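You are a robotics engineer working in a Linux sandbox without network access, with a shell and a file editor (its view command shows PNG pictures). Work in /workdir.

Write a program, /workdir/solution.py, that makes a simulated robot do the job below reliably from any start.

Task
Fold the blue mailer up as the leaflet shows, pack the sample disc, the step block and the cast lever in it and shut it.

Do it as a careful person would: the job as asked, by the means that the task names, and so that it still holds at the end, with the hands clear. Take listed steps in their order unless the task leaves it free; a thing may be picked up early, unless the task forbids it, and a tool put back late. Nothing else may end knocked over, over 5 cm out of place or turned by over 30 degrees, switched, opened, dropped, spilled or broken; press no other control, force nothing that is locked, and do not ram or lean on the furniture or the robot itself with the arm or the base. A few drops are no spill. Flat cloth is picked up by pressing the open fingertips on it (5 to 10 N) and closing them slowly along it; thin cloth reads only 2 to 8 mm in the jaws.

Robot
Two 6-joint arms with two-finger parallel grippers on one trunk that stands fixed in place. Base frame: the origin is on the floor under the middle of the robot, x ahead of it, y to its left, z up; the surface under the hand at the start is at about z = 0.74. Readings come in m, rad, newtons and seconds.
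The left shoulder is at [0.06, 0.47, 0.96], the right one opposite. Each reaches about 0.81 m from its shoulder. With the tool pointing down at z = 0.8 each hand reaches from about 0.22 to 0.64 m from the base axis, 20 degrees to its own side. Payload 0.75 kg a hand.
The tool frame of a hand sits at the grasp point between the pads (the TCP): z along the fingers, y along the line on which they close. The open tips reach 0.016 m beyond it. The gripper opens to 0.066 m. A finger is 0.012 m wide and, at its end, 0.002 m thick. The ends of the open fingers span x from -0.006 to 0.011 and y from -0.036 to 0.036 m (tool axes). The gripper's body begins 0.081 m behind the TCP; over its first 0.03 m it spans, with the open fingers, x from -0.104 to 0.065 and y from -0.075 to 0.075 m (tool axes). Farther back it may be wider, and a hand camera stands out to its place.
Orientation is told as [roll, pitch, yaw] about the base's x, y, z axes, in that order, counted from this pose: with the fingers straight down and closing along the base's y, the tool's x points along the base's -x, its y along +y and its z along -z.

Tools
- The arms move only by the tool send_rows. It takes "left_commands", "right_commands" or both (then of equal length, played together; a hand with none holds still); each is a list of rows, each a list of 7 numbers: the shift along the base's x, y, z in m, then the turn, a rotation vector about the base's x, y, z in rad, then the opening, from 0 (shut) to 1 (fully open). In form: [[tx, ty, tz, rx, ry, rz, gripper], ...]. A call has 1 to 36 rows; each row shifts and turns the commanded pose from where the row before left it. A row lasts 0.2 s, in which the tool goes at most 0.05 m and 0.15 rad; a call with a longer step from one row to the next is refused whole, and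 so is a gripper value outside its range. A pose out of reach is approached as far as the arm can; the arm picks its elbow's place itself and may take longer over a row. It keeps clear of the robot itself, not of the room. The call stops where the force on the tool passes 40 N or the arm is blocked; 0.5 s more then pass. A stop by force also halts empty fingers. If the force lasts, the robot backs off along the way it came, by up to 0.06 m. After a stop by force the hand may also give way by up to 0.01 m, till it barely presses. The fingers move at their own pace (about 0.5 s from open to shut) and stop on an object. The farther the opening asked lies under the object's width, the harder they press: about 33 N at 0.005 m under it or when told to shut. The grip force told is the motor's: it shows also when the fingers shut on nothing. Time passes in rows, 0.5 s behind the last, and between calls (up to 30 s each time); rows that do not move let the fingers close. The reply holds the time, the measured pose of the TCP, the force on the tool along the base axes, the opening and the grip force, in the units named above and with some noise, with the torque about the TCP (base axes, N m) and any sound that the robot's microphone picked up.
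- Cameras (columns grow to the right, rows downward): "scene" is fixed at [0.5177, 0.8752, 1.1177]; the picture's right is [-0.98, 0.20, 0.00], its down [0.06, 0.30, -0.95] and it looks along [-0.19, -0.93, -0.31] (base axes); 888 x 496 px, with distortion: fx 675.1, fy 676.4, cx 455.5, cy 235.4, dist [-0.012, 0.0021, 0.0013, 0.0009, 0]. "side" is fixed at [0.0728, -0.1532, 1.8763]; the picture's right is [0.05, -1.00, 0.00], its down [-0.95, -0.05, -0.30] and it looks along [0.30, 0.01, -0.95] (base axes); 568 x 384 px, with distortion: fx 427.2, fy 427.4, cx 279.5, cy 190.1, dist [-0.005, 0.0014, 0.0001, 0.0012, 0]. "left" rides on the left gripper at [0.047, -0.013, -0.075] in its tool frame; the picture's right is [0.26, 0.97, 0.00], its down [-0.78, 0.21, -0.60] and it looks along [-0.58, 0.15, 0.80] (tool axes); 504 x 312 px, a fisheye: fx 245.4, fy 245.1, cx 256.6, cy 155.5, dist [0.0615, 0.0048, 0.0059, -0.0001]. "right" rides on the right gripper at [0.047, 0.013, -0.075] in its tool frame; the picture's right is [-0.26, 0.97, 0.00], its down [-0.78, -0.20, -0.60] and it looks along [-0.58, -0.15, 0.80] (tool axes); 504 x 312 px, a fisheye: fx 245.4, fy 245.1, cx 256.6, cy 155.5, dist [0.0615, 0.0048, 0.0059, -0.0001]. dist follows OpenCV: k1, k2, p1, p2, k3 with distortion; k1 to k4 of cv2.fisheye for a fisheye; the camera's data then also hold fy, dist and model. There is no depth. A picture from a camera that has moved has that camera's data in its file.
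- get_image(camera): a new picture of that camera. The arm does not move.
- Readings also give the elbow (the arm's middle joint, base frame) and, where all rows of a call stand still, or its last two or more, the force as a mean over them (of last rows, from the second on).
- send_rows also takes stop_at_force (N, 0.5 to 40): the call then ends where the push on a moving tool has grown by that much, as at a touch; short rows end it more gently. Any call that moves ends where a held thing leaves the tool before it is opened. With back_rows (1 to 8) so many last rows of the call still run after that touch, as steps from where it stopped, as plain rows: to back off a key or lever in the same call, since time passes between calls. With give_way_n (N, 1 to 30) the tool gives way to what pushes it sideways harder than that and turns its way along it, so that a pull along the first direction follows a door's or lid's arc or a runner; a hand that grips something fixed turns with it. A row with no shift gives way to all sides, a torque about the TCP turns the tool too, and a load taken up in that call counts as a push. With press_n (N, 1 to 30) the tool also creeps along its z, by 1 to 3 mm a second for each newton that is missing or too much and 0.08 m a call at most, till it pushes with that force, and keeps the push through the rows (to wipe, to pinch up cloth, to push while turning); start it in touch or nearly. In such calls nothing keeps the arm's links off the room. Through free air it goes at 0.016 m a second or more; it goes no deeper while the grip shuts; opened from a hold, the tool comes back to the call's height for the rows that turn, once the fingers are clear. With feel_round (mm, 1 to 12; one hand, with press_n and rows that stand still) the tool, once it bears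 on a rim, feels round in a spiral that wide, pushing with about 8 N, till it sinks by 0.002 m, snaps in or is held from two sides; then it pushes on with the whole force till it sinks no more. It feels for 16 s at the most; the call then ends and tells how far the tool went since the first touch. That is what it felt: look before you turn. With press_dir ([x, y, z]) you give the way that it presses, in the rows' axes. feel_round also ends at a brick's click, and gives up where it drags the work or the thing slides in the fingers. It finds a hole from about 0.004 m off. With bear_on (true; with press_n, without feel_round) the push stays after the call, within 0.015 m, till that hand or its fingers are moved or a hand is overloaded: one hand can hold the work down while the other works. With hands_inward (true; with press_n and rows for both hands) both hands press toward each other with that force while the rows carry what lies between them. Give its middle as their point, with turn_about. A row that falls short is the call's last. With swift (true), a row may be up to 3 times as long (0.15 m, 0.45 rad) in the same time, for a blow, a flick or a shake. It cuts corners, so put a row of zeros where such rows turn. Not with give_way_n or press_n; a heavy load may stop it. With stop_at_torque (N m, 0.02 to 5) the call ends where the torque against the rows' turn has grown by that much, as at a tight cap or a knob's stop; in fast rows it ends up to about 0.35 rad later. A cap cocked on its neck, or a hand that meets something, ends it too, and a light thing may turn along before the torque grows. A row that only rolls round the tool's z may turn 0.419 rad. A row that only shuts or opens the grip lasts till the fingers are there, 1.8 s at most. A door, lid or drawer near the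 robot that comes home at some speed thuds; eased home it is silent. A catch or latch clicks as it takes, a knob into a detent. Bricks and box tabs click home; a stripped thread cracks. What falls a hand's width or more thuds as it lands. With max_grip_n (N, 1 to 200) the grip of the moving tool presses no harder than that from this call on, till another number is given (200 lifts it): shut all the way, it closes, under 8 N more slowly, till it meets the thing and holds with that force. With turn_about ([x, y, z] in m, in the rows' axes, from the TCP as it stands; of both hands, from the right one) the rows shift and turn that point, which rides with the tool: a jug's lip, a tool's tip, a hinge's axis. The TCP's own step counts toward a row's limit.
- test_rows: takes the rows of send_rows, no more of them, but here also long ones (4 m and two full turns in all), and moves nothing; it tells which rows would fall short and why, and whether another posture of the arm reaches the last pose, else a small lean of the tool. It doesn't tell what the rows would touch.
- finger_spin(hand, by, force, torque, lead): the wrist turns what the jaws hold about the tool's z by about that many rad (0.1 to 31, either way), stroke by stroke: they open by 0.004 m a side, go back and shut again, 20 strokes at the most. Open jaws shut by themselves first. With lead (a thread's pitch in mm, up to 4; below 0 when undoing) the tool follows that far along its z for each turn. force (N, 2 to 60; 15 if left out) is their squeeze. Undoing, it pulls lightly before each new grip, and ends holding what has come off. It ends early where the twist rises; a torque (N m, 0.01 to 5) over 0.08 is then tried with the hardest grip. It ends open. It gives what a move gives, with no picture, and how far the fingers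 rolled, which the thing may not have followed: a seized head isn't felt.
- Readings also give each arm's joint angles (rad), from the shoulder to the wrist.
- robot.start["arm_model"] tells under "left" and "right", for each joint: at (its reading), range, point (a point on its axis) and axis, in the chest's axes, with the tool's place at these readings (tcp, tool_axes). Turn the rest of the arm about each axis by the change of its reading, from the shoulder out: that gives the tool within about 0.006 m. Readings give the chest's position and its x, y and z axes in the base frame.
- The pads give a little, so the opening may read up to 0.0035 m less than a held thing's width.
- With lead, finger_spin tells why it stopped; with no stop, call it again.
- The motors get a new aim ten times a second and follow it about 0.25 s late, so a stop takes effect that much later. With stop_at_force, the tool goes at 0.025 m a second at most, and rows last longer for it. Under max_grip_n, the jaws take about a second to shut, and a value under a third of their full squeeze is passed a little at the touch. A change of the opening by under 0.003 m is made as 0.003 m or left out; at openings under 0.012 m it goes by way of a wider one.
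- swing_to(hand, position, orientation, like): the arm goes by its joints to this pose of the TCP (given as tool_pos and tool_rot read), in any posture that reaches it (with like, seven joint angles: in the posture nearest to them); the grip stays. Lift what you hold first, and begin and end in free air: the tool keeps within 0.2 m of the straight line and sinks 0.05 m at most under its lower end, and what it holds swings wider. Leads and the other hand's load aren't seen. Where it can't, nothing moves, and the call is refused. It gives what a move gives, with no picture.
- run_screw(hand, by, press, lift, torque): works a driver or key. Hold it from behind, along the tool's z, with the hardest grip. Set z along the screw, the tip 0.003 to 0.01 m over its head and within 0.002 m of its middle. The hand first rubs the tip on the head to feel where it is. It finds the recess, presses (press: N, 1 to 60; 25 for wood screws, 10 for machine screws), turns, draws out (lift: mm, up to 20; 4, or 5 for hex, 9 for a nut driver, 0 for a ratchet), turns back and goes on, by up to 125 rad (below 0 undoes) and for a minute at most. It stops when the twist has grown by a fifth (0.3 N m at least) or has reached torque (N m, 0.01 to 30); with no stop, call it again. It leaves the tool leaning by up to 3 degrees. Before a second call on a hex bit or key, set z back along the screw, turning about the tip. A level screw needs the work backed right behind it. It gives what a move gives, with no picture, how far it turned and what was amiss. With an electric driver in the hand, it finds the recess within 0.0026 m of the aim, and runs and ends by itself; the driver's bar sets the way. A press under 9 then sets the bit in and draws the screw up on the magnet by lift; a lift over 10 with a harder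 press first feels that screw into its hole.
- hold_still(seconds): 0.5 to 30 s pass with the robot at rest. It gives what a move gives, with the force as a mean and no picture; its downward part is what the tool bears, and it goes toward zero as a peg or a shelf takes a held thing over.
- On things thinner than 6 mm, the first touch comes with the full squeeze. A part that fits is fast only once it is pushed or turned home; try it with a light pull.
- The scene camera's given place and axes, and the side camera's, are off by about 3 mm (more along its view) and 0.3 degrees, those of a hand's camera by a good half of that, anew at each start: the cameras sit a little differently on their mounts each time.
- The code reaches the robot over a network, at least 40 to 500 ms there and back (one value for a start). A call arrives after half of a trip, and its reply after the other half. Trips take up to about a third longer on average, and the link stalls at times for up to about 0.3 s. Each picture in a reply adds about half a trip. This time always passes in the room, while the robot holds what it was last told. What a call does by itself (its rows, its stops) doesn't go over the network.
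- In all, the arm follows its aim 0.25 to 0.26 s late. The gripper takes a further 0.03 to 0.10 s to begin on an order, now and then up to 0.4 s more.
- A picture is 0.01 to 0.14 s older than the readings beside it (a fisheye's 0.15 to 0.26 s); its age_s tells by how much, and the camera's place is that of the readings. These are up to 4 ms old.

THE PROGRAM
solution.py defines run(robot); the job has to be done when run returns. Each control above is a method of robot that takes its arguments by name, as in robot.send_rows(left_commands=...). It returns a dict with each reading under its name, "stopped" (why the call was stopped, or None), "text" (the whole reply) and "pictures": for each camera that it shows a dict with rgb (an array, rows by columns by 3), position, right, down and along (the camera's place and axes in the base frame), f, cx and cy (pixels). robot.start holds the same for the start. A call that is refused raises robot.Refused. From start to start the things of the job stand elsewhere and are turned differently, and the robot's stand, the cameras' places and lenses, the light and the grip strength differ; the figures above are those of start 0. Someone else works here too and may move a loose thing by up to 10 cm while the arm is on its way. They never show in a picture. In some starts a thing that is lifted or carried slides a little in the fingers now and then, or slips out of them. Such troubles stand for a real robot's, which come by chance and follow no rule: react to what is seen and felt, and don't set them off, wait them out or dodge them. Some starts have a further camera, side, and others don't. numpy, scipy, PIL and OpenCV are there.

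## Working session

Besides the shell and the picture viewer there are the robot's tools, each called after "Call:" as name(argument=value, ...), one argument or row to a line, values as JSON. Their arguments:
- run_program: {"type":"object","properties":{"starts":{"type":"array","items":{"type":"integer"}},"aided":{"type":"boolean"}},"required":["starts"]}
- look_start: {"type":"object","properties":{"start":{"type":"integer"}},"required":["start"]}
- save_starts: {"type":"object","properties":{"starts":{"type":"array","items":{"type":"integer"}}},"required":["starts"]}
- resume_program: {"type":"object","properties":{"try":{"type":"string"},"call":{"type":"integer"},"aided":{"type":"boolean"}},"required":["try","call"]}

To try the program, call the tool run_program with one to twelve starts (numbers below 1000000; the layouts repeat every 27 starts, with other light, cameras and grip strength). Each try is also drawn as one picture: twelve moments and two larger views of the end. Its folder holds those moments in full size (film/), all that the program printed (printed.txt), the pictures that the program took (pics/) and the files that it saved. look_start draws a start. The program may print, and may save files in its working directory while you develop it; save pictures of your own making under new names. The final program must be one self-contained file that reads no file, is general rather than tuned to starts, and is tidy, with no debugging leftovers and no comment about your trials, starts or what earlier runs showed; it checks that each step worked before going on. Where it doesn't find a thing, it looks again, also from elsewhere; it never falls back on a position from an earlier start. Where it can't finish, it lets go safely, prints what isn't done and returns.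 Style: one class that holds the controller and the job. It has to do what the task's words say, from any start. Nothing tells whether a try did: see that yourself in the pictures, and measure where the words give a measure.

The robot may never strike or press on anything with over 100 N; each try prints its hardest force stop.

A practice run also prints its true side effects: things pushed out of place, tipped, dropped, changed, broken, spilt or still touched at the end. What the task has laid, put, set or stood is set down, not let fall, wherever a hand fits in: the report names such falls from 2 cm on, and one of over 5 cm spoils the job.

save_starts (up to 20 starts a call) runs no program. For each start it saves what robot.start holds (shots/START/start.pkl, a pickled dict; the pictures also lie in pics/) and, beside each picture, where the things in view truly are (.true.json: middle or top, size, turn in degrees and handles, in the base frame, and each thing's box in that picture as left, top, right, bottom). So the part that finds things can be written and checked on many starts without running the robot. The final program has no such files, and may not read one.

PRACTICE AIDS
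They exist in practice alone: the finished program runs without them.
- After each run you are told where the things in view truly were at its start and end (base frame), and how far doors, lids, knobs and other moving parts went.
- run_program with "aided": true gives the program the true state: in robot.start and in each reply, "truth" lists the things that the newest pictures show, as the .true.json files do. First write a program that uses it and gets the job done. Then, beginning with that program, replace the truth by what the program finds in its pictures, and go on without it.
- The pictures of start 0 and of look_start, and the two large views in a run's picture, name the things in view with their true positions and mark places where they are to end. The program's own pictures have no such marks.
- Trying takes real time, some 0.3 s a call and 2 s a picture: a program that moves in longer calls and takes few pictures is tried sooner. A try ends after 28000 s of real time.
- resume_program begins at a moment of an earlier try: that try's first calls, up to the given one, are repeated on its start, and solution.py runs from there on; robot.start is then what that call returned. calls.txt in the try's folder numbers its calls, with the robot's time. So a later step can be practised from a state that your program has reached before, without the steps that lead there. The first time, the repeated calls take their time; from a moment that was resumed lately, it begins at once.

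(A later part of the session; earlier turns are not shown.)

```bash
cd /workdir; cat src/50_fold.py
```

```text
    # --------------------------------------------------------------------------- folding

    def spot(self, panel, u, v, angles=(), depth=0.0):
        """Box frame place of the blank's point (u, v), and its panel's axes, with some creases at other angles."""
        Rs, ts = panel_frames({**self.box, **dict(angles), "x": 0, "y": 0, "yaw": 0})
        R, t = Rs[NAMES.index(panel)], ts[NAMES.index(panel)]
        return R @ [u, v, depth] + t - UP * TABLE, R

    def lower_finger(self, pose):
        """The pose shifted so that the lower of the open fingertips is where their middle was."""
        across = attitude(pose)[:, 1]
        return changed(pose, across * np.sign(across[2]) * (pose[6] / 2 + 1), force=pose[7:])

    def hold(self, hand, x, y, toward, tilt, spin, force=11.0, above=100.0):
        """Press the base on the table with the shut fingertips."""
        pose = self.room(hand, x, y, 12, toward, tilt, spin)
        self.go(hand, changed(pose, UP * above), pose)
        self.settle(hand)
        self.land(hand)
        self.go(hand, self.by(hand, 0, force=UP * -force))

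    def lean(self, hand, toward, tilt, spin):
        """Lean the hand that holds the base about its fingertips."""
        self.go(hand, self.room(hand, *self.local(self.goal[hand]), toward, tilt, spin, 0, UP * self.goal[hand][9]))

    def push(self, hand, poses, **options):
        """Take a hand through poses while the other, which holds the base, braces against it."""
        held = self.goal[OTHER[hand]]
        braces = [changed(held, force=(*-0.6 * pose[7:9], held[9])) for pose in poses]
        return self.move({hand: poses, OTHER[hand]: braces}, **options)

    def pry(self, hand, panel, u, v, spin, bends, thrust):
        """Crease up panels that lie on the table, by the grip of one fingertip on the edge at (u, v)."""
        out = np.cross(UP, PANELS[panel].axis)
        first = next(iter(bends))
        crease = self.spot(first, *np.where(out[:2], PANELS[first].point[:2], (u, v)))[0]

        def at(share, beyond=0.0, force=0.0):
            point = self.spot(panel, *(u, v) + out[:2] * beyond, {name: share * a for name, a in bends.items()})[0]
            along = unit(crease - point)
            lift = min(1.0, 0.3 + 3 * share) * 300 / np.linalg.norm(crease - point)
            force = force * along + (force > 0) * lift * np.cross(along, PANELS[panel].axis)
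            return self.lower_finger(self.room(hand, *point, heading(-out), 35 - 8 * share, spin, JAWS, force))

        self.go(hand, changed(at(0, 5), UP * 70), changed(at(0, 5), UP * 5))
        self.settle(hand)
        self.land(hand)
        self.show(hand, 'table')  #D
        inward = turn(UP * self.box["yaw"]) @ -out
        way = unit(np.cross(UP, self.goal[hand][:3] - [60, 470 * SIDE[hand], 0]))
        way *= np.sign(way @ inward)
        self.go(hand, self.by(hand, 0, force=UP * -7), self.by(hand, way * 7 / (way @ inward), force=way * 7 - UP * 7), speed=25)
        self.show(hand, 'slid')  #D
        self.rebase(hand, way * 7 - UP * 7)
        slip = self.goal[hand][:3] - at(0)[:3]
        print('   slip', turn(UP * -self.box["yaw"]) @ slip, at(.5,0,thrust)[7:])  #D
        poses = [self.by(hand, 0, force=inward * thrust - UP * 5)]
        poses += [changed(pose, slip, force=pose[7:]) for pose in (at(share, -1, thrust) for share in np.linspace(0, 1, 12) ** 1.3)]
        self.push(hand, poses, speed=100)
        self.show(hand, 'lift'); self.angles(); self.show(OTHER[hand])  #D
        self.push(hand, [changed(at(0.9, 25), slip), changed(at(0.3, 35), slip)])

    def release(self, *hands):
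        """Lift the hands straight out of the mailer and take them home."""
        self.move({hand: [self.by(hand, UP * 8), self.by(hand, UP * max(20, TABLE + 130 - self.goal[hand][2]))] for hand in hands})
        self.go_home(*hands)

    def on_grip(self, hand, angle=90.0, up=0.0, opening=0.0, press=0.0, roll=0.0):
        """The jaws astride the wall that self.grip names; roll lifts the mailer's left side."""
        wall, along, lean, spin = self.grip
        if wall == "front":
            point = self.spot("front", -108, along, {"front": angle})[0]
        else:
            point = np.array([along, 95.0 * SIDE[wall], 40.0])
        lean = np.add(lean, [90 - angle, roll])
        return self.room(hand, *turn([roll, 0, 0]) @ point + UP * up, heading(lean), np.linalg.norm(lean), spin,
                         opening, UP * -press)

    def take(self, hand, *grip):
        """Grip a wall from above and set it square."""
        self.grip = grip
        angle = self.box["front"] if grip[0] == "front" else 90.0
        self.go(hand, self.on_grip(hand, angle, 100, 45), self.on_grip(hand, angle, 42, 45))
        self.settle(hand)
        self.go(hand, self.on_grip(hand, angle, 0, 45))
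        self.settle(hand)
        self.go(hand, self.on_grip(hand, angle), rest=2)
        self.go(hand, self.on_grip(hand))
        self.box["front"] = 90.0

    def leave(self, hand):
        self.go(hand, self.on_grip(hand), *[self.on_grip(hand, opening=40)] * 3, self.on_grip(hand, 90, 100, 40))

    def carry(self, hand, *places):
        """Slide the mailer by the gripped wall through places (x, y, yaw)."""
        angle = 76.0 if self.grip[0] == "front" else 90.0
        poses = [self.on_grip(hand, angle, 2)]
        for place in places:
            start = np.array([self.box[key] for key in PLACE])
            for share in np.linspace(0, 1, 2 + int(abs(place[2] - start[2]) / 12))[1:]:
                self.box.update(zip(PLACE, start + share * (place - start)))
                poses.append(self.on_grip(hand, angle, 2))
        self.go(hand, *poses, self.on_grip(hand), speed=100)
        self.settle(hand)

    def on_wall(self, hand, wall, radius, v, angle, tilt=45.0, force=0.0, thrust=0.0):
        """The shut fingertips on the outside of the front or back wall."""
        e = 1 if wall == "back" else -1
        point, R = self.spot(wall, e * (61.5 + radius), v, {wall: angle}, -2.5)
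        return self.room(hand, *np.maximum(point, [-np.inf, -np.inf, 4]), 90 + 90 * e, tilt, -90, 0,
                         R @ [-e * thrust, 0, force])

    def set_wall(self, hand, wall, v, angle):
        """Lay a wall nearly flat on the base and keep it there, so that it springs back to square."""
        at = lambda angle, tilt, force: self.on_wall(hand, wall, 62 if wall == "back" else 57, v, angle, tilt, force, 0.35 * force)
        self.push(hand, [at(a, 45, 3) for a in np.linspace(self.box[wall], 120, 5)] + [at(135, 38, 5), at(148, 35, 8)], speed=70)
        if wall == "back":
            holder = OTHER[hand]
            out = -attitude(self.goal[holder])[:, 2]
            self.go(holder, self.by(holder, out * 8), self.by(holder, out * 90), self.room(holder, -190, 0, 100, 0, 33, 180), speed=100)
            self.show(hand); self.snap('scene', 'side'); self.angles('alone')  #D
        self.go(hand, at(angle, 35, 11), speed=70)
        self.call("hold_still", seconds=18)
        self.show(hand); self.show(OTHER[hand]); self.snap('scene', 'side'); self.angles('max')  #D
        self.go(hand, *[at(a, 45, 0) for a in (145, 130, 110, 90, 70, 50)], speed=90)

    def spatula(self, hand, point, toward, spin, force=(0, 0, 0)):
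        """The open jaws leaning far over, with the lower fingertip at point."""
        return self.lower_finger(self.room(hand, *point[:2], max(point[2], 5), toward, 58, spin, JAWS, force))

    def raise_front_wall(self):
        self.hold("left", 20, 30, 180, 35, -90, 14)
        self.look()
        for v in (25, 35, 10, 25):
            self.pry("right", "front", -130.7, v, -90, {"front": 54}, 10)
            self.look({"front": 15})
            if self.box["front"] > 11:
                break
        else:
            raise Trouble("the front wall could not be lifted")
        self.go("right", self.on_wall("right", "front", 95, 30, 5), self.on_wall("right", "front", 56, 30, self.box["front"] - 12))
        self.set_wall("right", "front", 30, 156)
        self.go("left", self.by("left", 0, force=UP * -10))
        self.release(*HANDS)
        self.look({"front": 93, "left front ear": -15, "right front ear": -15})

    def raise_back_wall(self):
        def under_wing(angle, out=0.0, force=0.0):
            point, R = self.spot("right wing", 214 + 0.95 * out, -113 - 0.33 * out, {"back": angle, "lid": 0}, -3)
            return self.spatula("left", point, 161, -109, R @ UP * force)

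        self.take("right", "front", 40, (0, 0), 90)
        self.go("left", changed(under_wing(0, 50), UP * 60), changed(under_wing(0, 45), UP * 6))
        self.settle("left")
        self.go("right", self.on_grip("right", 88, 42, roll=-8), speed=80)
        self.settle("right")
        self.go("left", under_wing(0))
        self.settle("left")
        self.go("right", self.on_grip("right", 90, 2), speed=60)
        self.settle("right")
        self.leave("right")
        self.hold("right", -15, 0, 0, 10, 180, 12, 60)
        self.look({"front": 85, "back": 2})
        self.push("left", [under_wing(a, 0, 1.5) for a in range(6, 97, 10)], speed=120)
        self.angles('pass 1')  #D
        self.push("left", [under_wing(a) for a in (80, 60, 40, 20)] + [under_wing(10, 70)])
        self.go("right", self.by("right", UP * 8))
        self.hold("right", -38, 0, 0, 4, 180, 12, 0)
        self.look({"front": 80, "back": 34, "left front ear": -30, "right front ear": -30})
        start = self.box["back"] - 12
        at = lambda radius, angle, force=0.0: self.on_wall("left", "back", radius, 0, angle, 48, force)
        self.go("left", changed(under_wing(10, 140), 0, 0), at(300, start), at(236, start))
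        self.push("left", [at(236, a, 0.5) for a in np.linspace(start, 90, 7)] + [at(140, 92), at(62, 92, 2)], speed=120)
        self.look({"back": 92})
        self.lean("right", 0, 33, 180)
        self.set_wall("left", "back", 0, 164)
        self.go("left", self.room("left", 200, 0, 60, 180, 45, -90))
        self.go_home(*HANDS)
        self.look({"front": 75, "back": 90, "lid": -22, "left back ear": -25, "right back ear": -25,
                   "left front ear": -17, "right front ear": -17}, 12)

    def fold_ear(self, hand, end):
        """Swing an ear well past square, so that it springs back to about square."""
        s, ear = SIDE[hand], f"{hand} {end} ear"

        def at(angle, force=0.0, shift=(0, 0, 0)):
            if end == "back":
                u, v, tilt = (np.interp(angle, (12, 70), ends) for ends in ((66.5, 85), (145, 136), (49, 55)))
                point, R = self.spot(ear, u, v * s, {ear: angle, "back": 90}, np.interp(angle, (-35, -5), (-10, -5)))
                toward = np.interp(angle, (-35, -5, 12, 45, 150), (-98, -122, -122, -92, -64))
                lean = (toward * s, tilt, (toward - 90) * s)
            else:
                point, R = self.spot(ear, -102, 136 * s, {ear: angle}, np.interp(angle, (0, 70), (-12, -5)))
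                lean = (np.interp(angle, (40, 150), (-90, -115)) * s, np.interp(angle, (0, 100), (12, 24)), 90 * s)
            return self.room(hand, *point + shift, *lean, 0, R @ UP * force)

        start = min(self.box[ear], 0) - 8
        behind = np.array([18.0, 0.0, 3.0] if end == "back" else [-16.0, 4.0 * s, 0.0])
        away = behind + ((8, 45 * s, 15) if end == "back" else (10, 15 * s, 45))
        self.go(hand, changed(at(start, 0, away + [0, 35 * s, 0]), UP * 70), at(start, 0, away), at(start, 0, behind))
        self.settle(hand)
        self.show(hand, ear)  #D
        self.go(hand, *[at(angle, 2) for angle in np.linspace(start + 10, 156 if end == "back" else 148, 12)], speed=100)
        self.call("hold_still", seconds=8)
        self.show(hand, ear); self.show(OTHER[hand]); self.snap('scene'); self.angles('max')  #D
        self.go(hand, *[at(angle) for angle in (120, 90, 65)], at(65, 0, (0, 50 * s, 30)), at(65, 0, (0, 90 * s, 90)))
        self.go_home(hand)
        self.look({ear: 95})

    def break_side(self, hand):
        """Get under the side panels and swing them up once, which breaks the outer wall's crease."""
        s, holder, outer = SIDE[hand], OTHER[hand], f"{hand} outer"

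        def under(angle, out=0.0, force=0.0):
            point, R = self.spot(f"{hand} inner", -8, (222 + out) * s, {outer: angle}, -3)
            return self.spatula(hand, point, -90 * s, 180, R @ UP * force)

        self.go(hand, changed(under(0, 55), UP * 70), changed(under(0, 45), UP * 6))
        self.settle(hand)
        self.go(holder, self.on_grip(holder, 90, 20, roll=4.5 * s), speed=60)
        self.settle(holder)
        self.snap('scene'); self.angles('lifted')  #D
        self.go(hand, under(0))
        self.settle(hand)
        self.go(holder, self.on_grip(holder), self.on_grip(holder, press=7), speed=60)
        self.look()
        self.go(hand, *[under(a, 0, 1.5) for a in np.linspace(8, 86, 8)], speed=120, rest=3)
        self.show(hand); self.snap('scene'); self.angles('max')  #D
        self.go(hand, *[under(a) for a in (70, 50, 30)], under(25, 50))
        self.look({outer: 40})

    def roll_side(self, hand):
        """Raise the outer wall, then fold the inner wall over the ears between the jaws until it clicks in."""
        s = SIDE[hand]

        def at(outer, roll, radius):
            angles = {f"{hand} outer": outer, f"{hand} top": min(roll, 90), f"{hand} inner": max(roll - 90, 0)}
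            point, R = self.spot(f"{hand} inner", -14, (174.1 + radius) * s, angles, -2.0)
            across = 100.5 - s * point[1]
            tilt = np.interp(roll, (55, 90, 150), (55, 40, -5))
            opening = min(JAWS, across / cos(tilt)) if roll > 55 else JAWS if outer > 60 else max(point[2] - 25, 0)
            middle = point + min(opening, JAWS) / 2 * np.array([0, s * cos(tilt), -sin(tilt)])
            lean = np.array([10.0, -s * tilt])
            return self.room(hand, *middle, heading(lean), np.linalg.norm(lean), -5 * s * tilt / 55, min(opening, JAWS),
                             R @ UP * 2 * (roll < 60))

        start = np.clip(self.box[f"{hand} outer"] - 16, 12, 40)
        self.go(hand, at(start, 0, 110), at(start, 0, 50))
        self.settle(hand)
        self.go(hand, *[at(a, 0, r) for a, r in zip(np.linspace(start, 90, 6), np.linspace(50, 42, 6))], speed=100)
        self.go(hand, *[at(90, a, np.interp(a, (90, 160), (42, 66))) for a in range(10, 161, 15)], speed=60)
        self.show(hand); self.snap('side'); self.angles('low')  #D
        self.go(hand, at(90, 180, 61), changed(at(90, 180, 61), 0, 0), speed=20, rest=4)
        self.show(hand); self.snap('side'); self.angles('shut')  #D
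        for push in (22, 30, 34):
            self.go(hand, self.by(hand, 0, 0), self.by(hand, 0, 0, UP * -push), rest=2)
            self.show(hand); self.snap('scene', 'side'); print(tabtext(self, hand))  #D
            self.heard = ""
            self.go(hand, self.by(hand, 0, 13, UP * -push), rest=2)
            self.go(hand, self.by(hand, 0, 14))
            self.show(hand); self.snap('scene', 'side'); print(tabtext(self, hand), self.heard)  #D
            if "click" in self.heard:
                break
        self.go(hand, self.by(hand, 0, 30), rest=2)
        self.grip = (hand, -14, (10, 0), 0)
        self.rebase(hand, (0, 0, 0))
        self.go(hand, self.on_grip(hand, opening=30))
        self.box.update({f"{hand} outer": 90, f"{hand} top": 82, f"{hand} inner": 98, f"{hand} front ear": 90, f"{hand} back ear": 90})
        self.look()

    def fold_side(self, hand):
        """Fold one side's ears in and roll its wall over them, while the other hand holds the box."""
        holder = OTHER[hand]
        self.go(holder, self.on_grip(holder, press=7))
        self.look()
        self.fold_ear(hand, "front")
        self.fold_ear(hand, "back")
        self.mark('ears')  #D
        self.break_side(hand)
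        self.mark('broken')  #D
        grip = self.grip
        self.roll_side(hand)
        self.grip, grip = grip, self.grip
        self.leave(holder)
        self.go_home(holder)
        self.grip = grip

    def fold_sides(self):
        self.take("right", "front", 20, (0, 0), 90)
        self.carry("right", (370, 100, self.box["yaw"]), (370, 100, 20), (345, 15, -15))
        self.leave("right")
        self.look({"front": 85}, 10)
        self.take("right", "front", -62, (0, 14), 90)
        self.mark('B')  #D
        self.fold_side("left")
        self.mark('left side')  #D
        self.settle("left")
        self.go("left", self.on_grip("left"), rest=2)
        self.carry("left", (342, -20, 15))
        self.fold_side("right")
        self.mark('right side')  #D
        self.settle("right")
        self.go("right", self.on_grip("right"), rest=2)
        self.carry("right", (330, -50, 12))
        self.leave("right")
        self.go_home("right")
        self.look()
```

```bash
cd /workdir; cat src/55_pack.py src/60_shut.py src/dev.py
```

```text
    # ---------------------------------------------------------------------------- packing

    def over_part(self, hand, place, height, opening, aslant=0.0):
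        """The jaws across a part at place (x, y, heading of its length)."""
        x, y, axis = place
        lean = turn(UP * axis)[:2, :2] @ [-8.0, aslant]
        return unwound(hand, hand_pose(x, y, TABLE + height, *lean, axis, opening))

    def grasp_place(self, hand, name, x, y, axis):
        """The place with the heading that keeps the gripper's bulky side over the middle of the table."""
        arm = heading([x - 60, y - 470 * SIDE[hand]])
        return x, y, min(axis + np.arange(0, 360, 15 if name == "disc" else 180),
                         key=lambda a: abs(x + 106 * cos(a) - 400) + 20 * max(0, abs(wrap(a - arm)) - 155))

    def draw_near(self, hand, name):
        """Slide a part that lies too far off to be gripped nearer, under the fingertips."""
        x, y, _ = self.parts[name]
        s, arm = SIDE[hand], heading([x - 60, y - 470 * SIDE[hand]])
        at = lambda x, y, height, opening=0.0, force=0.0: hand_pose(
            x, y, TABLE + height, 38 * cos(arm), 38 * sin(arm), arm, opening, UP * -force)
        self.go(hand, at(x - 30 * cos(arm), y - 30 * sin(arm), 90, JAWS), rest=1)
        if not self.spy(hand, name):
            return
        x, y, _ = self.parts[name]
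        self.go(hand, at(x, y, 50), at(x, y, 25))
        self.settle(hand)
        self.land(hand)
        way = unit([460 - x, 370 * s - y])
        goal = (x, y) + way * (np.hypot(x - 60, y - 470 * s) - 530)
        height = self.goal[hand][2] - TABLE
        self.go(hand, at(x, y, height, 0, 7), at(*goal, height, 0, 7), speed=70)
        self.show(hand, 'drawn')  #D
        self.go(hand, at(*goal, 60), at(*goal, 90, JAWS))
        self.restart(hand, JAWS)
        self.parts[name] = (*goal, self.parts[name][2])

    def pick(self, name):
        """Grip a part and lift it off the table; gives the hand that holds it."""
        for _ in range(8):
            x, y, _ = seen = self.parts[name]
            hand = "left" if y > -40 else "right"
            place = self.grasp_place(hand, name, *seen)
            if arm_span(hand, self.over_part(hand, place, 90, JAWS)) > 590:
                self.draw_near(hand, name)
                continue
            self.go(hand, self.over_part(hand, place, 90, JAWS), rest=1)
            if not self.spy(hand, name) or np.hypot(*np.subtract(self.parts[name], seen)[:2]) > 20:
                continue
            place = (*self.parts[name][:2], place[2] if name == "disc" else wrap(self.parts[name][2], place[2], 180))
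            opening = JAWS if name == "disc" else 56.0
            self.go(hand, self.over_part(hand, place, 60, opening), self.over_part(hand, place, 28, opening))
            self.settle(hand)
            self.go(hand, self.over_part(hand, place, 3, opening), speed=80)
            self.go(hand, self.by(hand, 0, 0), rest=3)
            self.show(hand, name)  #D
            if abs(self.width(hand) - WIDTHS[name]) < 6:
                self.laden = True
                self.go(hand, self.by(hand, UP * 24), speed=100)
                return hand
            self.go(hand, *[self.by(hand, 0, JAWS)] * 3, self.by(hand, UP * 87, JAWS))
        raise Trouble(f"the {name} could not be gripped")

    def set_down(self, hand):
        self.settle(hand)
        self.land(hand)
        self.show(hand, 'set')  #D
        self.laden = False
        self.go(hand, self.by(hand, 0, self.width(hand) + 9), rest=2)
        self.go(hand, self.by(hand, UP * 100))

    def park(self, name):
        """Put a part at the side of the table, clear of the folding."""
        hand = self.pick(name)
        others = [place[:2] for other, place in self.parts.items() if other != name]
        x = max((430, 330, 530), key=lambda x: min(110, *(np.hypot(x - a, 440 * SIDE[hand] - b) for a, b in others)))
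        place = (x, 440 * SIDE[hand], 0.0)
        self.go(hand, self.over_part(hand, place, 27, 0), self.over_part(hand, place, 14, 0), speed=150)
        self.set_down(hand)
        self.parts[name] = place

    def stow(self, name):
        hand = self.pick(name)
        x, y = SLOTS[name]
        place = (*self.room(hand, x, y, 0)[:2], self.box["yaw"] + 180)
        at = lambda height: self.over_part(hand, place, height, 0, -4 * np.sign(y))
        aside = turn(UP * self.box["yaw"]) @ [-20, 210 * SIDE[hand] - y, 0]
        self.go(hand, changed(at(27), aside), speed=150)
        self.settle(hand)
        self.go(hand, changed(at(96), aside * 0.85), at(96), at(20), speed=150)
        self.set_down(hand)
        self.go(hand, self.by(hand, aside))
        self.parts[name] = place

    def handle(self, action, name):
        """Park or stow a part, and look for it again if it gets away."""
        for _ in range(5):
            try:
                action(name)
                break
            except Trouble as trouble:
                print(f"{name}: {trouble}")
                self.laden = False
                self.release(*HANDS)
                self.find_parts(name)
        else:
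            raise Trouble(f"the {name} could not be moved")
        self.go_home(*HANDS)

    def clear_table(self):
        self.find_parts(*SLOTS)
        for name in sorted(SLOTS, key=lambda name: -abs(self.parts[name][1])):
            x, y, _ = self.parts[name]
            if abs(y) < 440 or x > 540:
                self.handle(self.park, name)

    def pack(self):
        for name in SLOTS:
            self.handle(self.stow, name)
            self.look()
            trueparts(self)  #D

    # --------------------------------------------------------------------------- shutting

    def on_tuck(self, hand, lid, tuck, slant, flip, aside=0.0, opening=0.0):
        """The jaws astride the tuck flap, slanting in from the hand's own side."""
        s = SIDE[hand]
        point, R = self.spot("tuck", 275, (aside - 15) * s, {"lid": lid, "tuck": tuck})
        along, across = R @ [-cos(slant), -s * sin(slant), 0], R[:, 2] * s * flip
        tool = turn(UP * self.box["yaw"]) @ np.c_[np.cross(across, along), across, along]
        return pose_of(hand, self.room(hand, *point)[:3], tool, opening)

    def take_tuck(self, hand, slant, flip):
        """Grip the tuck flap and stand the lid upright by it."""
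        lid = 0.9 * self.box["lid"]
        at = lambda lid, aside, opening: self.on_tuck(hand, lid, -lid, slant, flip, aside, opening)
        self.go(hand, at(lid, 190, JAWS), at(lid, 125, JAWS))
        self.settle(hand, within=5)
        self.go(hand, at(lid, 70, JAWS), at(-3, 0, JAWS))
        self.settle(hand)
        self.go(hand, at(-3, 0, 0), rest=2)
        self.box["lid"] = -3.0
        self.show(hand, 'tuck held')  #D

    def fold_wing(self, hand, gap=12.0):
        """Fold a wing flat on the lid between the jaws, while the other hand holds the lid."""
        s, holder, wing = SIDE[hand], OTHER[hand], f"{hand} wing"

        def at(angle, force=0.0, shift=(0, 0, 0), behind=12.0):
            point, R = self.spot(wing, 203, 131 * s, {wing: angle}, np.interp(angle, (0, 70), (-10, -2)))
            rear = self.spot("lid", 203, 0)[0][0] + behind
            opening = np.clip(rear - point[0], 0, JAWS)
            return self.room(hand, *point + shift + [opening / 2, 0, 0], np.interp(angle, (0, 70), (-102, -90)) * s, 68,
                             -90 * s, opening, R @ UP * force)

        self.take_tuck(holder, 30, 1)
        self.look({"lid": -8})
        start = min(self.box[wing], 0) - 8
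        self.go(hand, at(start, 0, (25, 90 * s, 30)), at(start, 0, (15, 5 * s, 0)))
        self.settle(hand)
        self.go(hand, *[at(angle, 2) for angle in np.linspace(start + 10, 145, 10)], speed=100)
        self.show(hand, wing); self.show(holder); self.snap('scene'); self.angles('145')  #D
        self.go(hand, changed(at(168, 0, behind=2), 0, gap), rest=2)
        self.call("hold_still", seconds=3)
        self.show(hand, wing); self.show(holder); self.snap('scene'); self.angles('max')  #D
        self.go(hand, *[at(angle) for angle in (140, 110, 85)], at(85, 0, (0, 40 * s, 10)), at(85, 0, (0, 110 * s, 40)))
        self.go(holder, *[self.on_tuck(holder, -3, 3, 30, 1, aside, JAWS) for aside in (0, 0, 190)])
        self.go_home(*HANDS)
        self.look({wing: 98, "lid": -16}, 12)

    def behind_wall(self, out=0.0, aside=0.0):
        return self.room("left", 64 + out, 48 + aside, 45, -132, 65, -90, 0)

    def fold_tuck(self):
        """Crease the tuck flap while the left hand backs the box."""
        self.go("left", self.behind_wall(45, 140), self.behind_wall(20, 20))
        self.settle("left")
        self.go("left", self.behind_wall(), speed=60)
        self.look()
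        self.take_tuck("right", 15, -1)
        at = lambda tuck, aside=0.0, opening=0.0: self.on_tuck("right", -3 - 22 * tuck / 115, tuck, 15, -1, aside, opening)
        self.go("right", *[at(tuck) for tuck in np.linspace(15, 115, 8)], speed=100)
        self.call("hold_still", seconds=3)
        self.show('right'); self.snap('scene', 'side'); self.angles('max')  #D
        self.go("right", at(90), at(65), at(65, 0, 50), at(65, 0, 50))
        self.go("right", self.by("right", -60 * attitude(self.goal["right"])[:, 2]))
        self.look({"lid": -14, "tuck": 61})

    def over_tuck(self, lid, tuck, lift=0.0, force=0.0):
        """The jaws astride the tuck flap's crease: the front fingertip on the flap, the rear one on the lid."""
        angles = {"lid": lid, "tuck": tuck}
        front = self.spot("tuck", 292, 20, angles, -HALF - lift)[0]
        rear, R = self.spot("lid", 210, 20, angles, -HALF)
        pitch = max(lid + tuck / 2 - 90, np.interp(tuck, (70, 110), (-5, -25)))
        across = np.array([cos(pitch), 0, sin(pitch)])
        opening = np.interp(tuck, (85, 108), (JAWS, min(JAWS, (rear - front) @ R[:, 2] / (across @ R[:, 2]))))
        lean = (pitch, np.interp(lid, (-10, 50), (34, 10)))
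        return self.room("right", *front + across * opening / 2, heading(lean), np.hypot(*lean), 90, opening,
                         force * (R[:, 2] - R[:, 0]))

    def on_lid(self, lid, force=0.0, lift=0.0):
        """The open jaws upright, the rear fingertip on the lid and the other in front of the box."""
        point, R = self.spot("lid", 208, 20, {"lid": lid}, -HALF - lift)
        return self.room("right", *point - [JAWS / 2, 0, 0], 90, 10, 90, JAWS, R[:, 2] * force)

    def lower_lid(self):
        lid, tuck = self.box["lid"], self.box["tuck"]
        self.go("right", changed(self.over_tuck(lid, tuck, 25), (0, -80, 0)), self.over_tuck(lid, tuck, 15))
        self.settle("right")
        for a, b in ((lid, tuck), (lid + 8, 92), (10, 112), (22, 116), (35, 120), (48, 120), (58, 120), (67, 116)):
            self.go("right", self.over_tuck(a, b, 0, 1.5), speed=80)
            self.show('right', (round(a), round(b))); self.snap('scene'); self.angles()  #D
            if self.pose("right")[2] - self.goal["right"][2] > 20:
                raise Trouble("the tuck flap did not go in")
        for a in (68, 80, 91):
            self.go("right", self.on_lid(a, 2), speed=80)
            self.show('right', a); self.snap('scene'); self.angles()  #D
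        self.go("right", self.on_lid(91, 6))
        self.call("hold_still", seconds=10)
        self.show('right', a); self.snap('scene'); self.angles('pressed'); self.mark('pressed')  #D
        self.go("right", self.on_lid(91, 0, 20), self.on_lid(91, 0, 90), speed=60)
        self.go("left", self.behind_wall(25, 20), self.behind_wall(45, 140))
        self.go_home(*HANDS)
        self.look({"lid": 90, "tuck": 88})

    def shut(self):
        for hand in ("right", "left"):
            self.fold_wing(hand)
        self.mark('wings')  #D
        self.fold_tuck()
        self.mark('tuck')  #D
        self.lower_lid()

    def run(self):
        for step in (self.survey, self.clear_table, self.place_blank, self.raise_front_wall, self.raise_back_wall,
                     self.fold_sides, self.pack, self.shut):
            step()
            self.mark(step.__name__)  #D

# ======================================================================== development only
import pickle, os, sys, time, re
np.set_printoptions(precision=1, suppress=True, linewidth=200)
def print(*a, _p=print, **k):
    if os.path.basename(sys.argv[0]) in ('d.py', 'a.py', 'b.py', 'c.py', '-', '-c'): return _p(*a, **k)
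    with open('log.txt', 'a') as f: _p(*a, file=f)
TRUE = {'front': 'front wall', 'back': 'back wall', 'lid': 'lid', 'tuck': 'tuck flap'}
for _h in HANDS:
    TRUE.update({f'{_h} {a}': f'{_h} {b}' for a, b in (('outer', 'outer wall'), ('top', 'wall top'), ('inner', 'inner wall'), ('back ear', 'back ear'), ('front ear', 'front ear'), ('wing', 'lid wing'))})
def short(k): return k if ' ' not in k else ''.join(w[0] for w in k.split()).upper()
def truebox(T, old=None, since=-1):
    m = T['blue mailer']; st = dict(old or dict.fromkeys(NAMES[1:], 0.)); st.update(x=m['centre'][0]*1000, y=m['centre'][1]*1000, yaw=wrap(m['yaw']+90.))
    for k, n in TRUE.items():
        if n in T and T[n].get('n', 0) >= since: st[k] = T[n]['now']
    return st
def boxtext(b): return re.sub(r'([LR])O=(89|9[01]) .T=[89]. .I=(9.|10.)( .BE=90)?( .FE=90)?', r'\1+', f"({b['x']:.0f},{b['y']:.0f},{b['yaw']:.1f}) " + ' '.join(f'{short(k)}={b[k]:.0f}' for k in NAMES[1:] if abs(b[k]) > 1.4))
class Dev(Job):
    def __init__(s, robot, resume=None):
        s.n = 0; s.truth = {}; s.log = {}; s.mem = {}; s.heard = ''; s.laden = False
        if resume:
            st = pickle.load(open(f'/workdir/runs/{resume[0]}/state.pkl', 'rb'))
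            s.__dict__.update(pickle.loads(st[resume[1]])); s.robot = robot; s.log = {k: v for k, v in st.items() if k <= s.n}
            s.goal = {h: np.r_[g, 0, 0, 0][:10] for h, g in s.goal.items()}
            old = {h: s.read(h)[0] for h in HANDS}; s.reading.update({k: v for k, v in robot.start.items() if k != 'pictures'}); s.note(robot.start)
            print('resumed; hands differ by', *[s.read(h)[0] - old[h] for h in HANDS])
        else:
            Job.__init__(s, robot); s.note(robot.start); s.cams = list(robot.start['pictures'])
    def note(s, r):
        for t in r.get('truth', []): s.truth[t['name'].replace('blue mailer ', '')] = dict(t, n=s.n)
        s.reading.pop('truth', None)
    def save(s):
        s.log[s.n] = pickle.dumps({k: v for k, v in s.__dict__.items() if k not in ('robot', 'log')}); pickle.dump(s.log, open('state.pkl', 'wb'))
    def call(s, name, **kw):
        r = Job.call(s, name, **kw); s.n += 1; s.note(r); s.save()
        if name != 'get_image':
            extra = [l for l in r['text'].split('\n') if not l.startswith(('t:', 'left_', 'right_', 'chest', 'left joints', 'right joints', 'stops so far', 'truth'))]
            if extra: print('   #', s.n, [e[:200] for e in extra])
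        return r
    def picture(s, name):
        cam = Job.picture(s, name); cv2.imwrite(f'p{s.n:03d}_{name}.png', cam.rgb[..., ::-1])
        pickle.dump(({k: v for k, v in vars(cam).items() if k in ('p', 'R', 'fisheye', 'f', 'c', 'k', 'name', 'hand')}, s.offsets, s.mounts, s.box, s.truth, s.reading), open(f'p{s.n:03d}_{name}.pkl', 'wb'))
        return cam
    def move(s, *a, **k):
        r = Job.move(s, *a, **k); s.save(); return r
    def mark(s, tag):
        s.save(); print('==== MARK', tag, s.n, 't', s.reading['t'])
    def snap(s, *names): return [s.picture(n) for n in names if n in s.cams]
    def look(s, expected=(), astray=6):
        n = s.n; s.box.update(expected); prior = dict(s.box); s.snap(*CAMERAS, 'side'); s.box = truebox(s.truth, s.box, n + 1); s.box['yaw'] = wrap(s.box['yaw'], prior['yaw'])
        pickle.dump((prior, dict(expected), astray, s.box, s.goal, sys._getframe(1).f_code.co_name), open(f'look{n + 1:03d}.pkl', 'wb')); print(f'{s.n:3d} look', boxtext(s.box)); s.save()
    def find_parts(s, *names):
        s.move({h: [hand_pose(300, 330 * SIDE[h], 1000, 0, 0, -10 * SIDE[h], JAWS)] for h in HANDS}, rest=1); s.snap(*CAMERAS, 'side'); trueparts(s)
    def spy(s, hand, name):
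        s.snap(hand, 'side'); t = s.truth[PART[name]]; s.parts[name] = (*np.array(t['centre'][:2]) * 1000, t['yaw']); return True
    def cheat(s): s.box = truebox(s.truth, s.box)
    def show(s, h, tag=''):
        p = s.pose(h); print(f'{s.n:3d} {tag} {h[0]} at', s.local(p) if s.box else p[:3], 'err', turn(UP * -s.box['yaw']) @ (p - s.goal[h])[:3], 'F', turn(UP * -s.box['yaw']) @ -s.force(h), f'w {s.width(h):.1f}')
    def angles(s, tag=''):
        if 'blue mailer' in s.truth: print(f'{s.n:3d} {tag} TRUE', boxtext(truebox(s.truth, None, s.n - 1)), 'tilt', s.truth['blue mailer']['tilt'])
def qof(h,p,R):
    A=joint_axes(h,p,R); S,E,W=A[0][1],A[2][1],A[3][1]; n,f,m,z=A[1][0],A[3][0],A[4][0],A[5][0]; u=np.degrees(np.arccos((E-S)[2]/306))*np.sign((E-S)[:2]@(W-S)[:2])
    return np.array([heading(W-S),u,-np.degrees(np.arcsin(f[2]))-u,np.degrees(np.arctan2(np.cross(n,m)@f,n@m)),np.degrees(np.arccos(f@z)),np.degrees(np.arctan2(np.cross(m,R[:,1])@z,m@R[:,1]))])
def tabtext(j, h):
    d = lambda a: np.array([cos(a), sin(a)]); o, t, i = [j.truth[f'{h} {k}']['now'] for k in ('outer wall', 'wall top', 'inner wall')]
    q = np.array([98.3, 1.4]) + 68.9 * d(o) + 6.9 * d(o + t) + 70 * d(o + t + i); return f'{o} {t} {i} tab {q[0]:.2f} {q[1]:.2f}'
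PART = {'disc': 'sample disc', 'block': 'step block', 'lever': 'cast lever'}
def trueparts(j):
    j.parts = {k: (*np.array(j.truth[n]['centre'][:2]) * 1000, j.truth[n]['yaw']) for k, n in PART.items() if n in j.truth}
    print('parts', {k: (j.local([*p[:2], 0])[:2].round(0).tolist(), round(wrap(p[2] - j.box['yaw'], 0, 180)), j.truth[PART[k]]['tilt']) for k, p in j.parts.items()})
```

```bash
cd /workdir; cat dev/all.py; ls dev; ls runs | tail -20; ls runs/077_start0 | head -30; ls runs/072_start0 | head; ls shots | head -40
```

```text
import glob,sys
exec(''.join(open(f).read() for f in sorted(glob.glob('/workdir/src/[0-9]*.py'))+['/workdir/src/dev.py','/workdir/dev/tools.py']))
all.py
avg.npy
avg.py
cal.pkl
g.py
lib.py
model.py
tools.py
059_start20
060_start20
061_start20
062_start20
063_start20
064_start20
065_start20
066_start20
067_start20
068_start20
069_start20
070_start20
071_start20
072_start0
072_start5
073_start0
074_start0
075_start0
076_start0
077_start0
calls.txt
film
film.png
log.txt
look382.pkl
look398.pkl
look409.pkl
look416.pkl
look450.pkl
look462.pkl
look475.pkl
look491.pkl
look504.pkl
look511.pkl
look544.pkl
look557.pkl
look591.pkl
look622.pkl
look662.pkl
look672.pkl
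look689.pkl
look700.pkl
look716.pkl
look724.pkl
look741.pkl
look779.pkl
p382_left.pkl
p382_left.png
p383_right.pkl
p383_right.png
calls.txt
film
film.png
look115.pkl
look132.pkl
look151.pkl
look170.pkl
look188.pkl
look207.pkl
look225.pkl
0
1
10
11
12
13
14
15
16
17
18
19
2
20
21
22
23
24
25
26
3
4
5
6
7
8
9
```

```bash
cd /workdir; cat dev/tools.py; cat mont.py; ls shots/0 shots/0/pics; cat runs/072_start0/log.txt | cut -c1-200 | head -120
```

```text
sys.path.insert(0,'/workdir')
from mont import mont
import json
def loadp(f):
    """-> job-like object, raw camera"""
    d,off,mounts,box,truth,reading=pickle.load(open(f,'rb')); rgb=cv2.imread(f[:-4]+'.png')[...,::-1].copy()
    cam=make_camera(dict(rgb=rgb,right=[1,0,0],down=[0,1,0],along=[0,0,1],position=[0,0,0],f=1,cx=0,cy=0)); vars(cam).update(d)
    j=Dev.__new__(Dev); j.offsets,j.mounts,j.box,j.truth,j.reading=off,mounts,box,truth,reading; j.n=0
    return j,cam
def overlay(box,cam,scale=2):
    e=visible_edges(panel_frames(box),cam); im=cv2.resize(cam.rgb[...,::-1],None,fx=scale,fy=scale,interpolation=cv2.INTER_CUBIC)
    if e is not None:
        for q in e.pixels: cv2.circle(im,tuple(int(round((v+.5)*scale-.5)) for v in q),1,(0,0,255),-1)
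    return im
def joints(h,pose):
    R=attitude(pose); A=joint_axes(h,pose[:3],R); S,E,W=A[0][1],A[2][1],A[3][1]; n,f,m,z=A[1][0],A[3][0],A[4][0],A[5][0]
    return dict(reach=np.linalg.norm(W-S),upper=np.degrees(np.arccos((E-S)[2]/306)),r1=np.degrees(np.arctan2(np.cross(n,m)@f,n@m)),pitch=np.degrees(np.arccos(f@z)),r2=np.degrees(np.arctan2(np.cross(m,R[:,1])@z,m@R[:,1])))
def pieces(h,pose):
    def bx(x0,x1,y0,y1,z0,z1): return np.array([(x,y,z) for x in(x0,x1) for y in(y0,y1) for z in(z0,z1)],float)
    G={}; a=pose[6]/2
    for s in(1,-1):
        G['f%+d'%s]=np.array([(x,s*(a+y),z) for z,xs,ys in((16,(-1,10),(0,1.5)),(-30,(-20,22),(2,21)),(-50,(-26,27),(3,26)),(-76,(-20,20),(5,25))) for x in xs for y in ys],float)
    c=-13*SIDE[h]
    G.update(rail=bx(-30,20,-76,76,-101,-77),motor=bx(-40,14,-30,30,-135,-100),wrist=bx(-25,25,-35,35,-225,-135),d405=bx(-106,-40,-24,24,-132,-90),fish=bx(20,62,c-11,c+11,-100,-74))
    R=attitude(pose); G={k:(v-TIP)@R.T+pose[:3] for k,v in G.items()}
    A=joint_axes(h,pose[:3],R)
    for k,(p,q) in dict(fore=(A[2][1],A[3][1]),upper=(A[0][1],A[2][1])).items():
        u=unit(q-p); v=unit(np.cross(u,A[1][0])); G[k]=np.array([e+28*i*v+28*j*A[1][0] for e in(p,q) for i in(1,-1) for j in(1,-1)])
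    return G
def solids(box):
    Rs,ts=panel_frames(box)
    return {n:np.concatenate([np.c_[p.corners,np.full(len(p.corners),z)] for z in(HALF,-HALF)])@R.T+t for (n,p),R,t in zip(PANELS.items(),Rs,ts)}
PLAT=np.array([(x,y,z) for x in(-300,180) for y in(-650,650) for z in(770,830)],float)
TAB=np.array([(x,y,z) for x in(100,900) for y in(-650,650) for z in(700,740)],float)
from scipy.optimize import nnls
def gap(A,B):
    c=A.mean(0); M=(A[:,None]-B[None]).reshape(-1,3)
    if len(M)>400: 
        from scipy.spatial import ConvexHull
        M=M[ConvexHull(M).vertices]
    w,_=nnls(np.r_[M.T,np.full((1,len(M)),1e4)],[0,0,0,1e4],maxiter=2000); d=np.linalg.norm(w@M)
    if d>.05: return d
    from scipy.spatial import ConvexHull
    return ConvexHull(M).equations[:,3].max()
def check(box,poses,lim=12,skip=()):
    S=solids(box) if box else {}; S.update(plat=PLAT,table=TAB); G={h:pieces(h,p) for h,p in poses.items()}; out=[]
    def near(A,B): return (np.maximum(A.min(0)-B.max(0),B.min(0)-A.max(0))<lim).all()
    for h in G:
        j=joints(h,poses[h]); out.append(f"[{h[0]} R{j['reach']:.0f} u{j['upper']:.0f} r{j['r1']:.0f} p{j['pitch']:.0f} r{j['r2']:.0f}]")
        others=dict(S)
        if h=='left' and 'right' in G: others.update({'R.'+k:v for k,v in G['right'].items()})
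        for k,A in G[h].items():
            for n,B in others.items():
                if n in skip or (k=='upper' and n=='plat') or not near(A,B): continue
                g=gap(A,B)
                if g<lim: out.append(f'{k}/{short(n)}:{g:.0f}')
    return ' '.join(out)
def draw(box,poses,az=200,el=30,centre=None,scale=1.,size=(420,520)):
    from scipy.spatial import ConvexHull
    v=-np.array([cos(el)*cos(az),cos(el)*sin(az),sin(el)]); r=unit(np.cross(v,UP)); d=np.cross(v,r); c=np.array([box['x'],box['y'],820]) if centre is None else centre
    items=[(V,(200,130,60)) for V in solids(box).values()]+[(V,(90,90,90) if h=='left' else (70,110,70)) for h,p in poses.items() for V in pieces(h,p).values()]+[(PLAT,(50,50,50))]
    H,W=size; Z=np.full(size,1e9); im=np.full((H,W,3),(150,190,215),np.uint8); yy,xx=np.mgrid[:H,:W]
    for V,col in items:
        Q=np.c_[(V-c)@r*scale+W/2,(V-c)@d*scale+H/2,(V-c)@v]; hull=ConvexHull(Q)
        for s,e in zip(hull.simplices,hull.equations):
            if e[2]>-1e-3: continue
            m=np.zeros(size,np.uint8); cv2.fillConvexPoly(m,np.round(Q[s,:2]*16).astype(np.int32),1,shift=4); z=np.clip(-(e[0]*xx+e[1]*yy+e[3])/e[2],Q[s,2].min(),Q[s,2].max())
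            k=(m>0)&(z<Z); Z[k]=z[k]; im[k]=np.clip(np.array(col)*(.55+.6*abs(e[:3]@unit([.4,.6,.7]))),0,255)
    return im
def job(x,y,yaw,**ang):
    j=Dev.__new__(Dev); j.box=dict.fromkeys(NAMES[1:],0.); j.box.update(x=x,y=y,yaw=yaw); m={short(k):k for k in NAMES}; j.box.update({m[k]:v for k,v in ang.items()}); return j
def qof(h,p,R):
    A=joint_axes(h,p,R); S,E,W=A[0][1],A[2][1],A[3][1]; n,f,m,z=A[1][0],A[3][0],A[4][0],A[5][0]; u=np.degrees(np.arccos((E-S)[2]/306))*np.sign((E-S)[:2]@(W-S)[:2])
    return np.array([heading(W-S),u,-np.degrees(np.arcsin(f[2]))-u,np.degrees(np.arctan2(np.cross(n,m)@f,n@m)),np.degrees(np.arccos(f@z)),np.degrees(np.arctan2(np.cross(m,R[:,1])@z,m@R[:,1]))])
def states(run):
    st=pickle.load(open(f'/workdir/runs/{run}/state.pkl','rb')); out={}
    for n in st: j=Dev.__new__(Dev); j.__dict__.update(pickle.loads(st[n])); out[n]=j
    return out
def clear(box,poses,skip=(),lim=25,only=None):
    """smallest gap (and who), worst joint margin"""
    S=solids(box) if box else {}; S.update(plat=PLAT,table=TAB); G={h:pieces(h,p) for h,p in poses.items()}; best=(lim,''); jm=(99,'')
    for h in G:
        if only and h!=only: continue
        j=joints(h,poses[h]); jm=min(jm,((606-j['reach'])/3,h[0]+'R'),(81-j['upper'],h[0]+'u'),(j['pitch']-20,h[0]+'p'),(175-abs(j['r2']),h[0]+'r2'),(170-abs(j['r1']),h[0]+'r1'))
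        others=dict(S)
        if OTHER[h] in G: others.update({'O.'+k:v for k,v in G[OTHER[h]].items()})
        for k,A in G[h].items():
            for n,B in others.items():
                if (k[:2] in('f+','f-') and n in skip) or (k=='upper' and n=='plat') or not (np.maximum(A.min(0)-B.max(0),B.min(0)-A.max(0))<best[0]).all(): continue
                best=min(best,(gap(A,B),f'{k}/{short(n)}'))
    return best,jm
def gaps(box,poses,only,lim=15):
    S=solids(box) if box else {}; S.update(plat=PLAT,table=TAB); G={h:pieces(h,p) for h,p in poses.items()}; out={}
    others=dict(S)
    if OTHER[only] in G: others.update({'O.'+k:v for k,v in G[OTHER[only]].items()})
    for k,A in G[only].items():
        for n,B in others.items():
            if (k=='upper' and n=='plat') or not (np.maximum(A.min(0)-B.max(0),B.min(0)-A.max(0))<lim).all(): continue
            g=gap(A,B)
            if g<lim: out[('f' if k[:2] in('f+','f-') else k)+'/'+short(n)]=min(g,out.get(('f' if k[:2] in('f+','f-') else k)+'/'+short(n),99))
    return out
class Dry(Dev):
    """runs steps without a robot and reports clearances; self.hook(j,hand,pose) may update the box"""
    def __init__(s,x,y,yaw,**ang):
        s.box=job(x,y,yaw,**ang).box; s.goal={h:s.home(h) for h in HANDS}; s.n=0; s.truth={}; s.hook=None; s.lim=15; s.parts={}
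    def move(s,paths,**o):
        for k in range(max(map(len,paths.values()))):
            tg={h:np.array(p[min(k,len(p)-1)],float) for h,p in paths.items()}; st=dict(s.goal)
            n=max(1,int(max(np.linalg.norm((tg[h]-st[h])[:3])/15+np.linalg.norm((tg[h]-st[h])[3:6])/10 for h in tg)))
            for h in tg:
                if np.abs(tg[h]-st[h])[:7].max()<.5: continue
                worst={}; J=[]
                for i in range(1,n+1):
                    P={**st,**{g:st[g]+(tg[g]-st[g])*i/n for g in tg}}
                    if s.hook: s.hook(s,h,P[h])
                    for kk,g in gaps(s.box,P,h,s.lim).items(): worst[kk]=min(g,worst.get(kk,99))
                    q=joints(h,P[h]); J.append([q['reach'],q['upper'],abs(q['r1']),-q['pitch'],abs(q['r2'])])
                J=np.max(J,0); bad=''.join(f' !{a}{abs(v):.0f}' for a,v,l in zip(('R','u','r1:','p','r2:'),J,(598,78,165,-24,168)) if v>l)
                print(h[0],np.round(s.local(tg[h])).astype(int),bad,' '.join(f'{a}:{g:.0f}' for a,g in worst.items()))
            s.goal.update(tg)
        return True
    def settle(s,*a,**k): pass
    def land(s,*a,**k): return True
    def call(s,*a,**k): return {}
    def show(s,*a): pass
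    def snap(s,*a): pass
    def angles(s,*a): pass
    def look(s,*a,**k): pass
    def restart(s,*a): pass
    def pose(s,h): return s.goal[h]
    def width(s,h): return 2.0
class Probe(Dry):
    """silent: worst joint margin and hand-hand / platform gap over the key poses"""
    def __init__(s,*a,**k): Dry.__init__(s,*a,**k); s.jm=(99,''); s.cl=(30,''); s.tag=''
    def move(s,paths,**o):
        for k in range(max(map(len,paths.values()))):
            old=dict(s.goal); s.goal.update({h:np.array(p[min(k,len(p)-1)],float) for h,p in paths.items()})
            for h in paths:
                j=joints(h,s.goal[h]); t=s.tag+h[0]
                s.jm=min(s.jm,((606-j['reach'])/3,t+'R'),(81-j['upper'],t+'u'),(j['pitch']-20,t+'p'),(178-abs(j['r2']),t+'r2'),(170-abs(j['r1']),t+'r1'))
                for kk,g in gaps(None,s.goal,h,s.cl[0]).items():
                    if 'table' not in kk: s.cl=min(s.cl,(g,t+':'+kk))
        return True
    def text(s): return 'joint %.0f %s  gap %.0f %s'%(*s.jm,*s.cl)
import sys,cv2,numpy as np
def mont(files,cols,out,scale=1.0,labels=None):
    ims=[]
    for i,f in enumerate(files):
        im=cv2.imread(f) if isinstance(f,str) else f
        if im is None: im=np.zeros((100,100,3),np.uint8)
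        im=cv2.resize(im,None,fx=scale,fy=scale,interpolation=cv2.INTER_AREA if scale<1 else cv2.INTER_CUBIC)
        l=labels[i] if labels else (f[-32:] if isinstance(f,str) else '')
        cv2.putText(im,l,(3,12),cv2.FONT_HERSHEY_SIMPLEX,0.4,(0,255,255),1)
        ims.append(im)
    h=max(i.shape[0] for i in ims);w=max(i.shape[1] for i in ims)
    rows=(len(ims)+cols-1)//cols
    M=np.zeros((rows*h,cols*w,3),np.uint8)
    for k,i in enumerate(ims): M[k//cols*h:k//cols*h+i.shape[0],k%cols*w:k%cols*w+i.shape[1]]=i
    cv2.imwrite(out,M)
if __name__=='__main__':
    mont(sys.argv[4:],int(sys.argv[2]),sys.argv[1],float(sys.argv[3]))
shots/0:
pics
start.pkl

shots/0/pics:
000_left.json
000_left.png
000_left.true.json
000_right.json
000_right.png
000_right.true.json
000_scene.json
000_scene.png
000_scene.true.json
000_side.json
000_side.png
000_side.true.jsoncat: runs/072_start0/log.txt: No such file or directory
```

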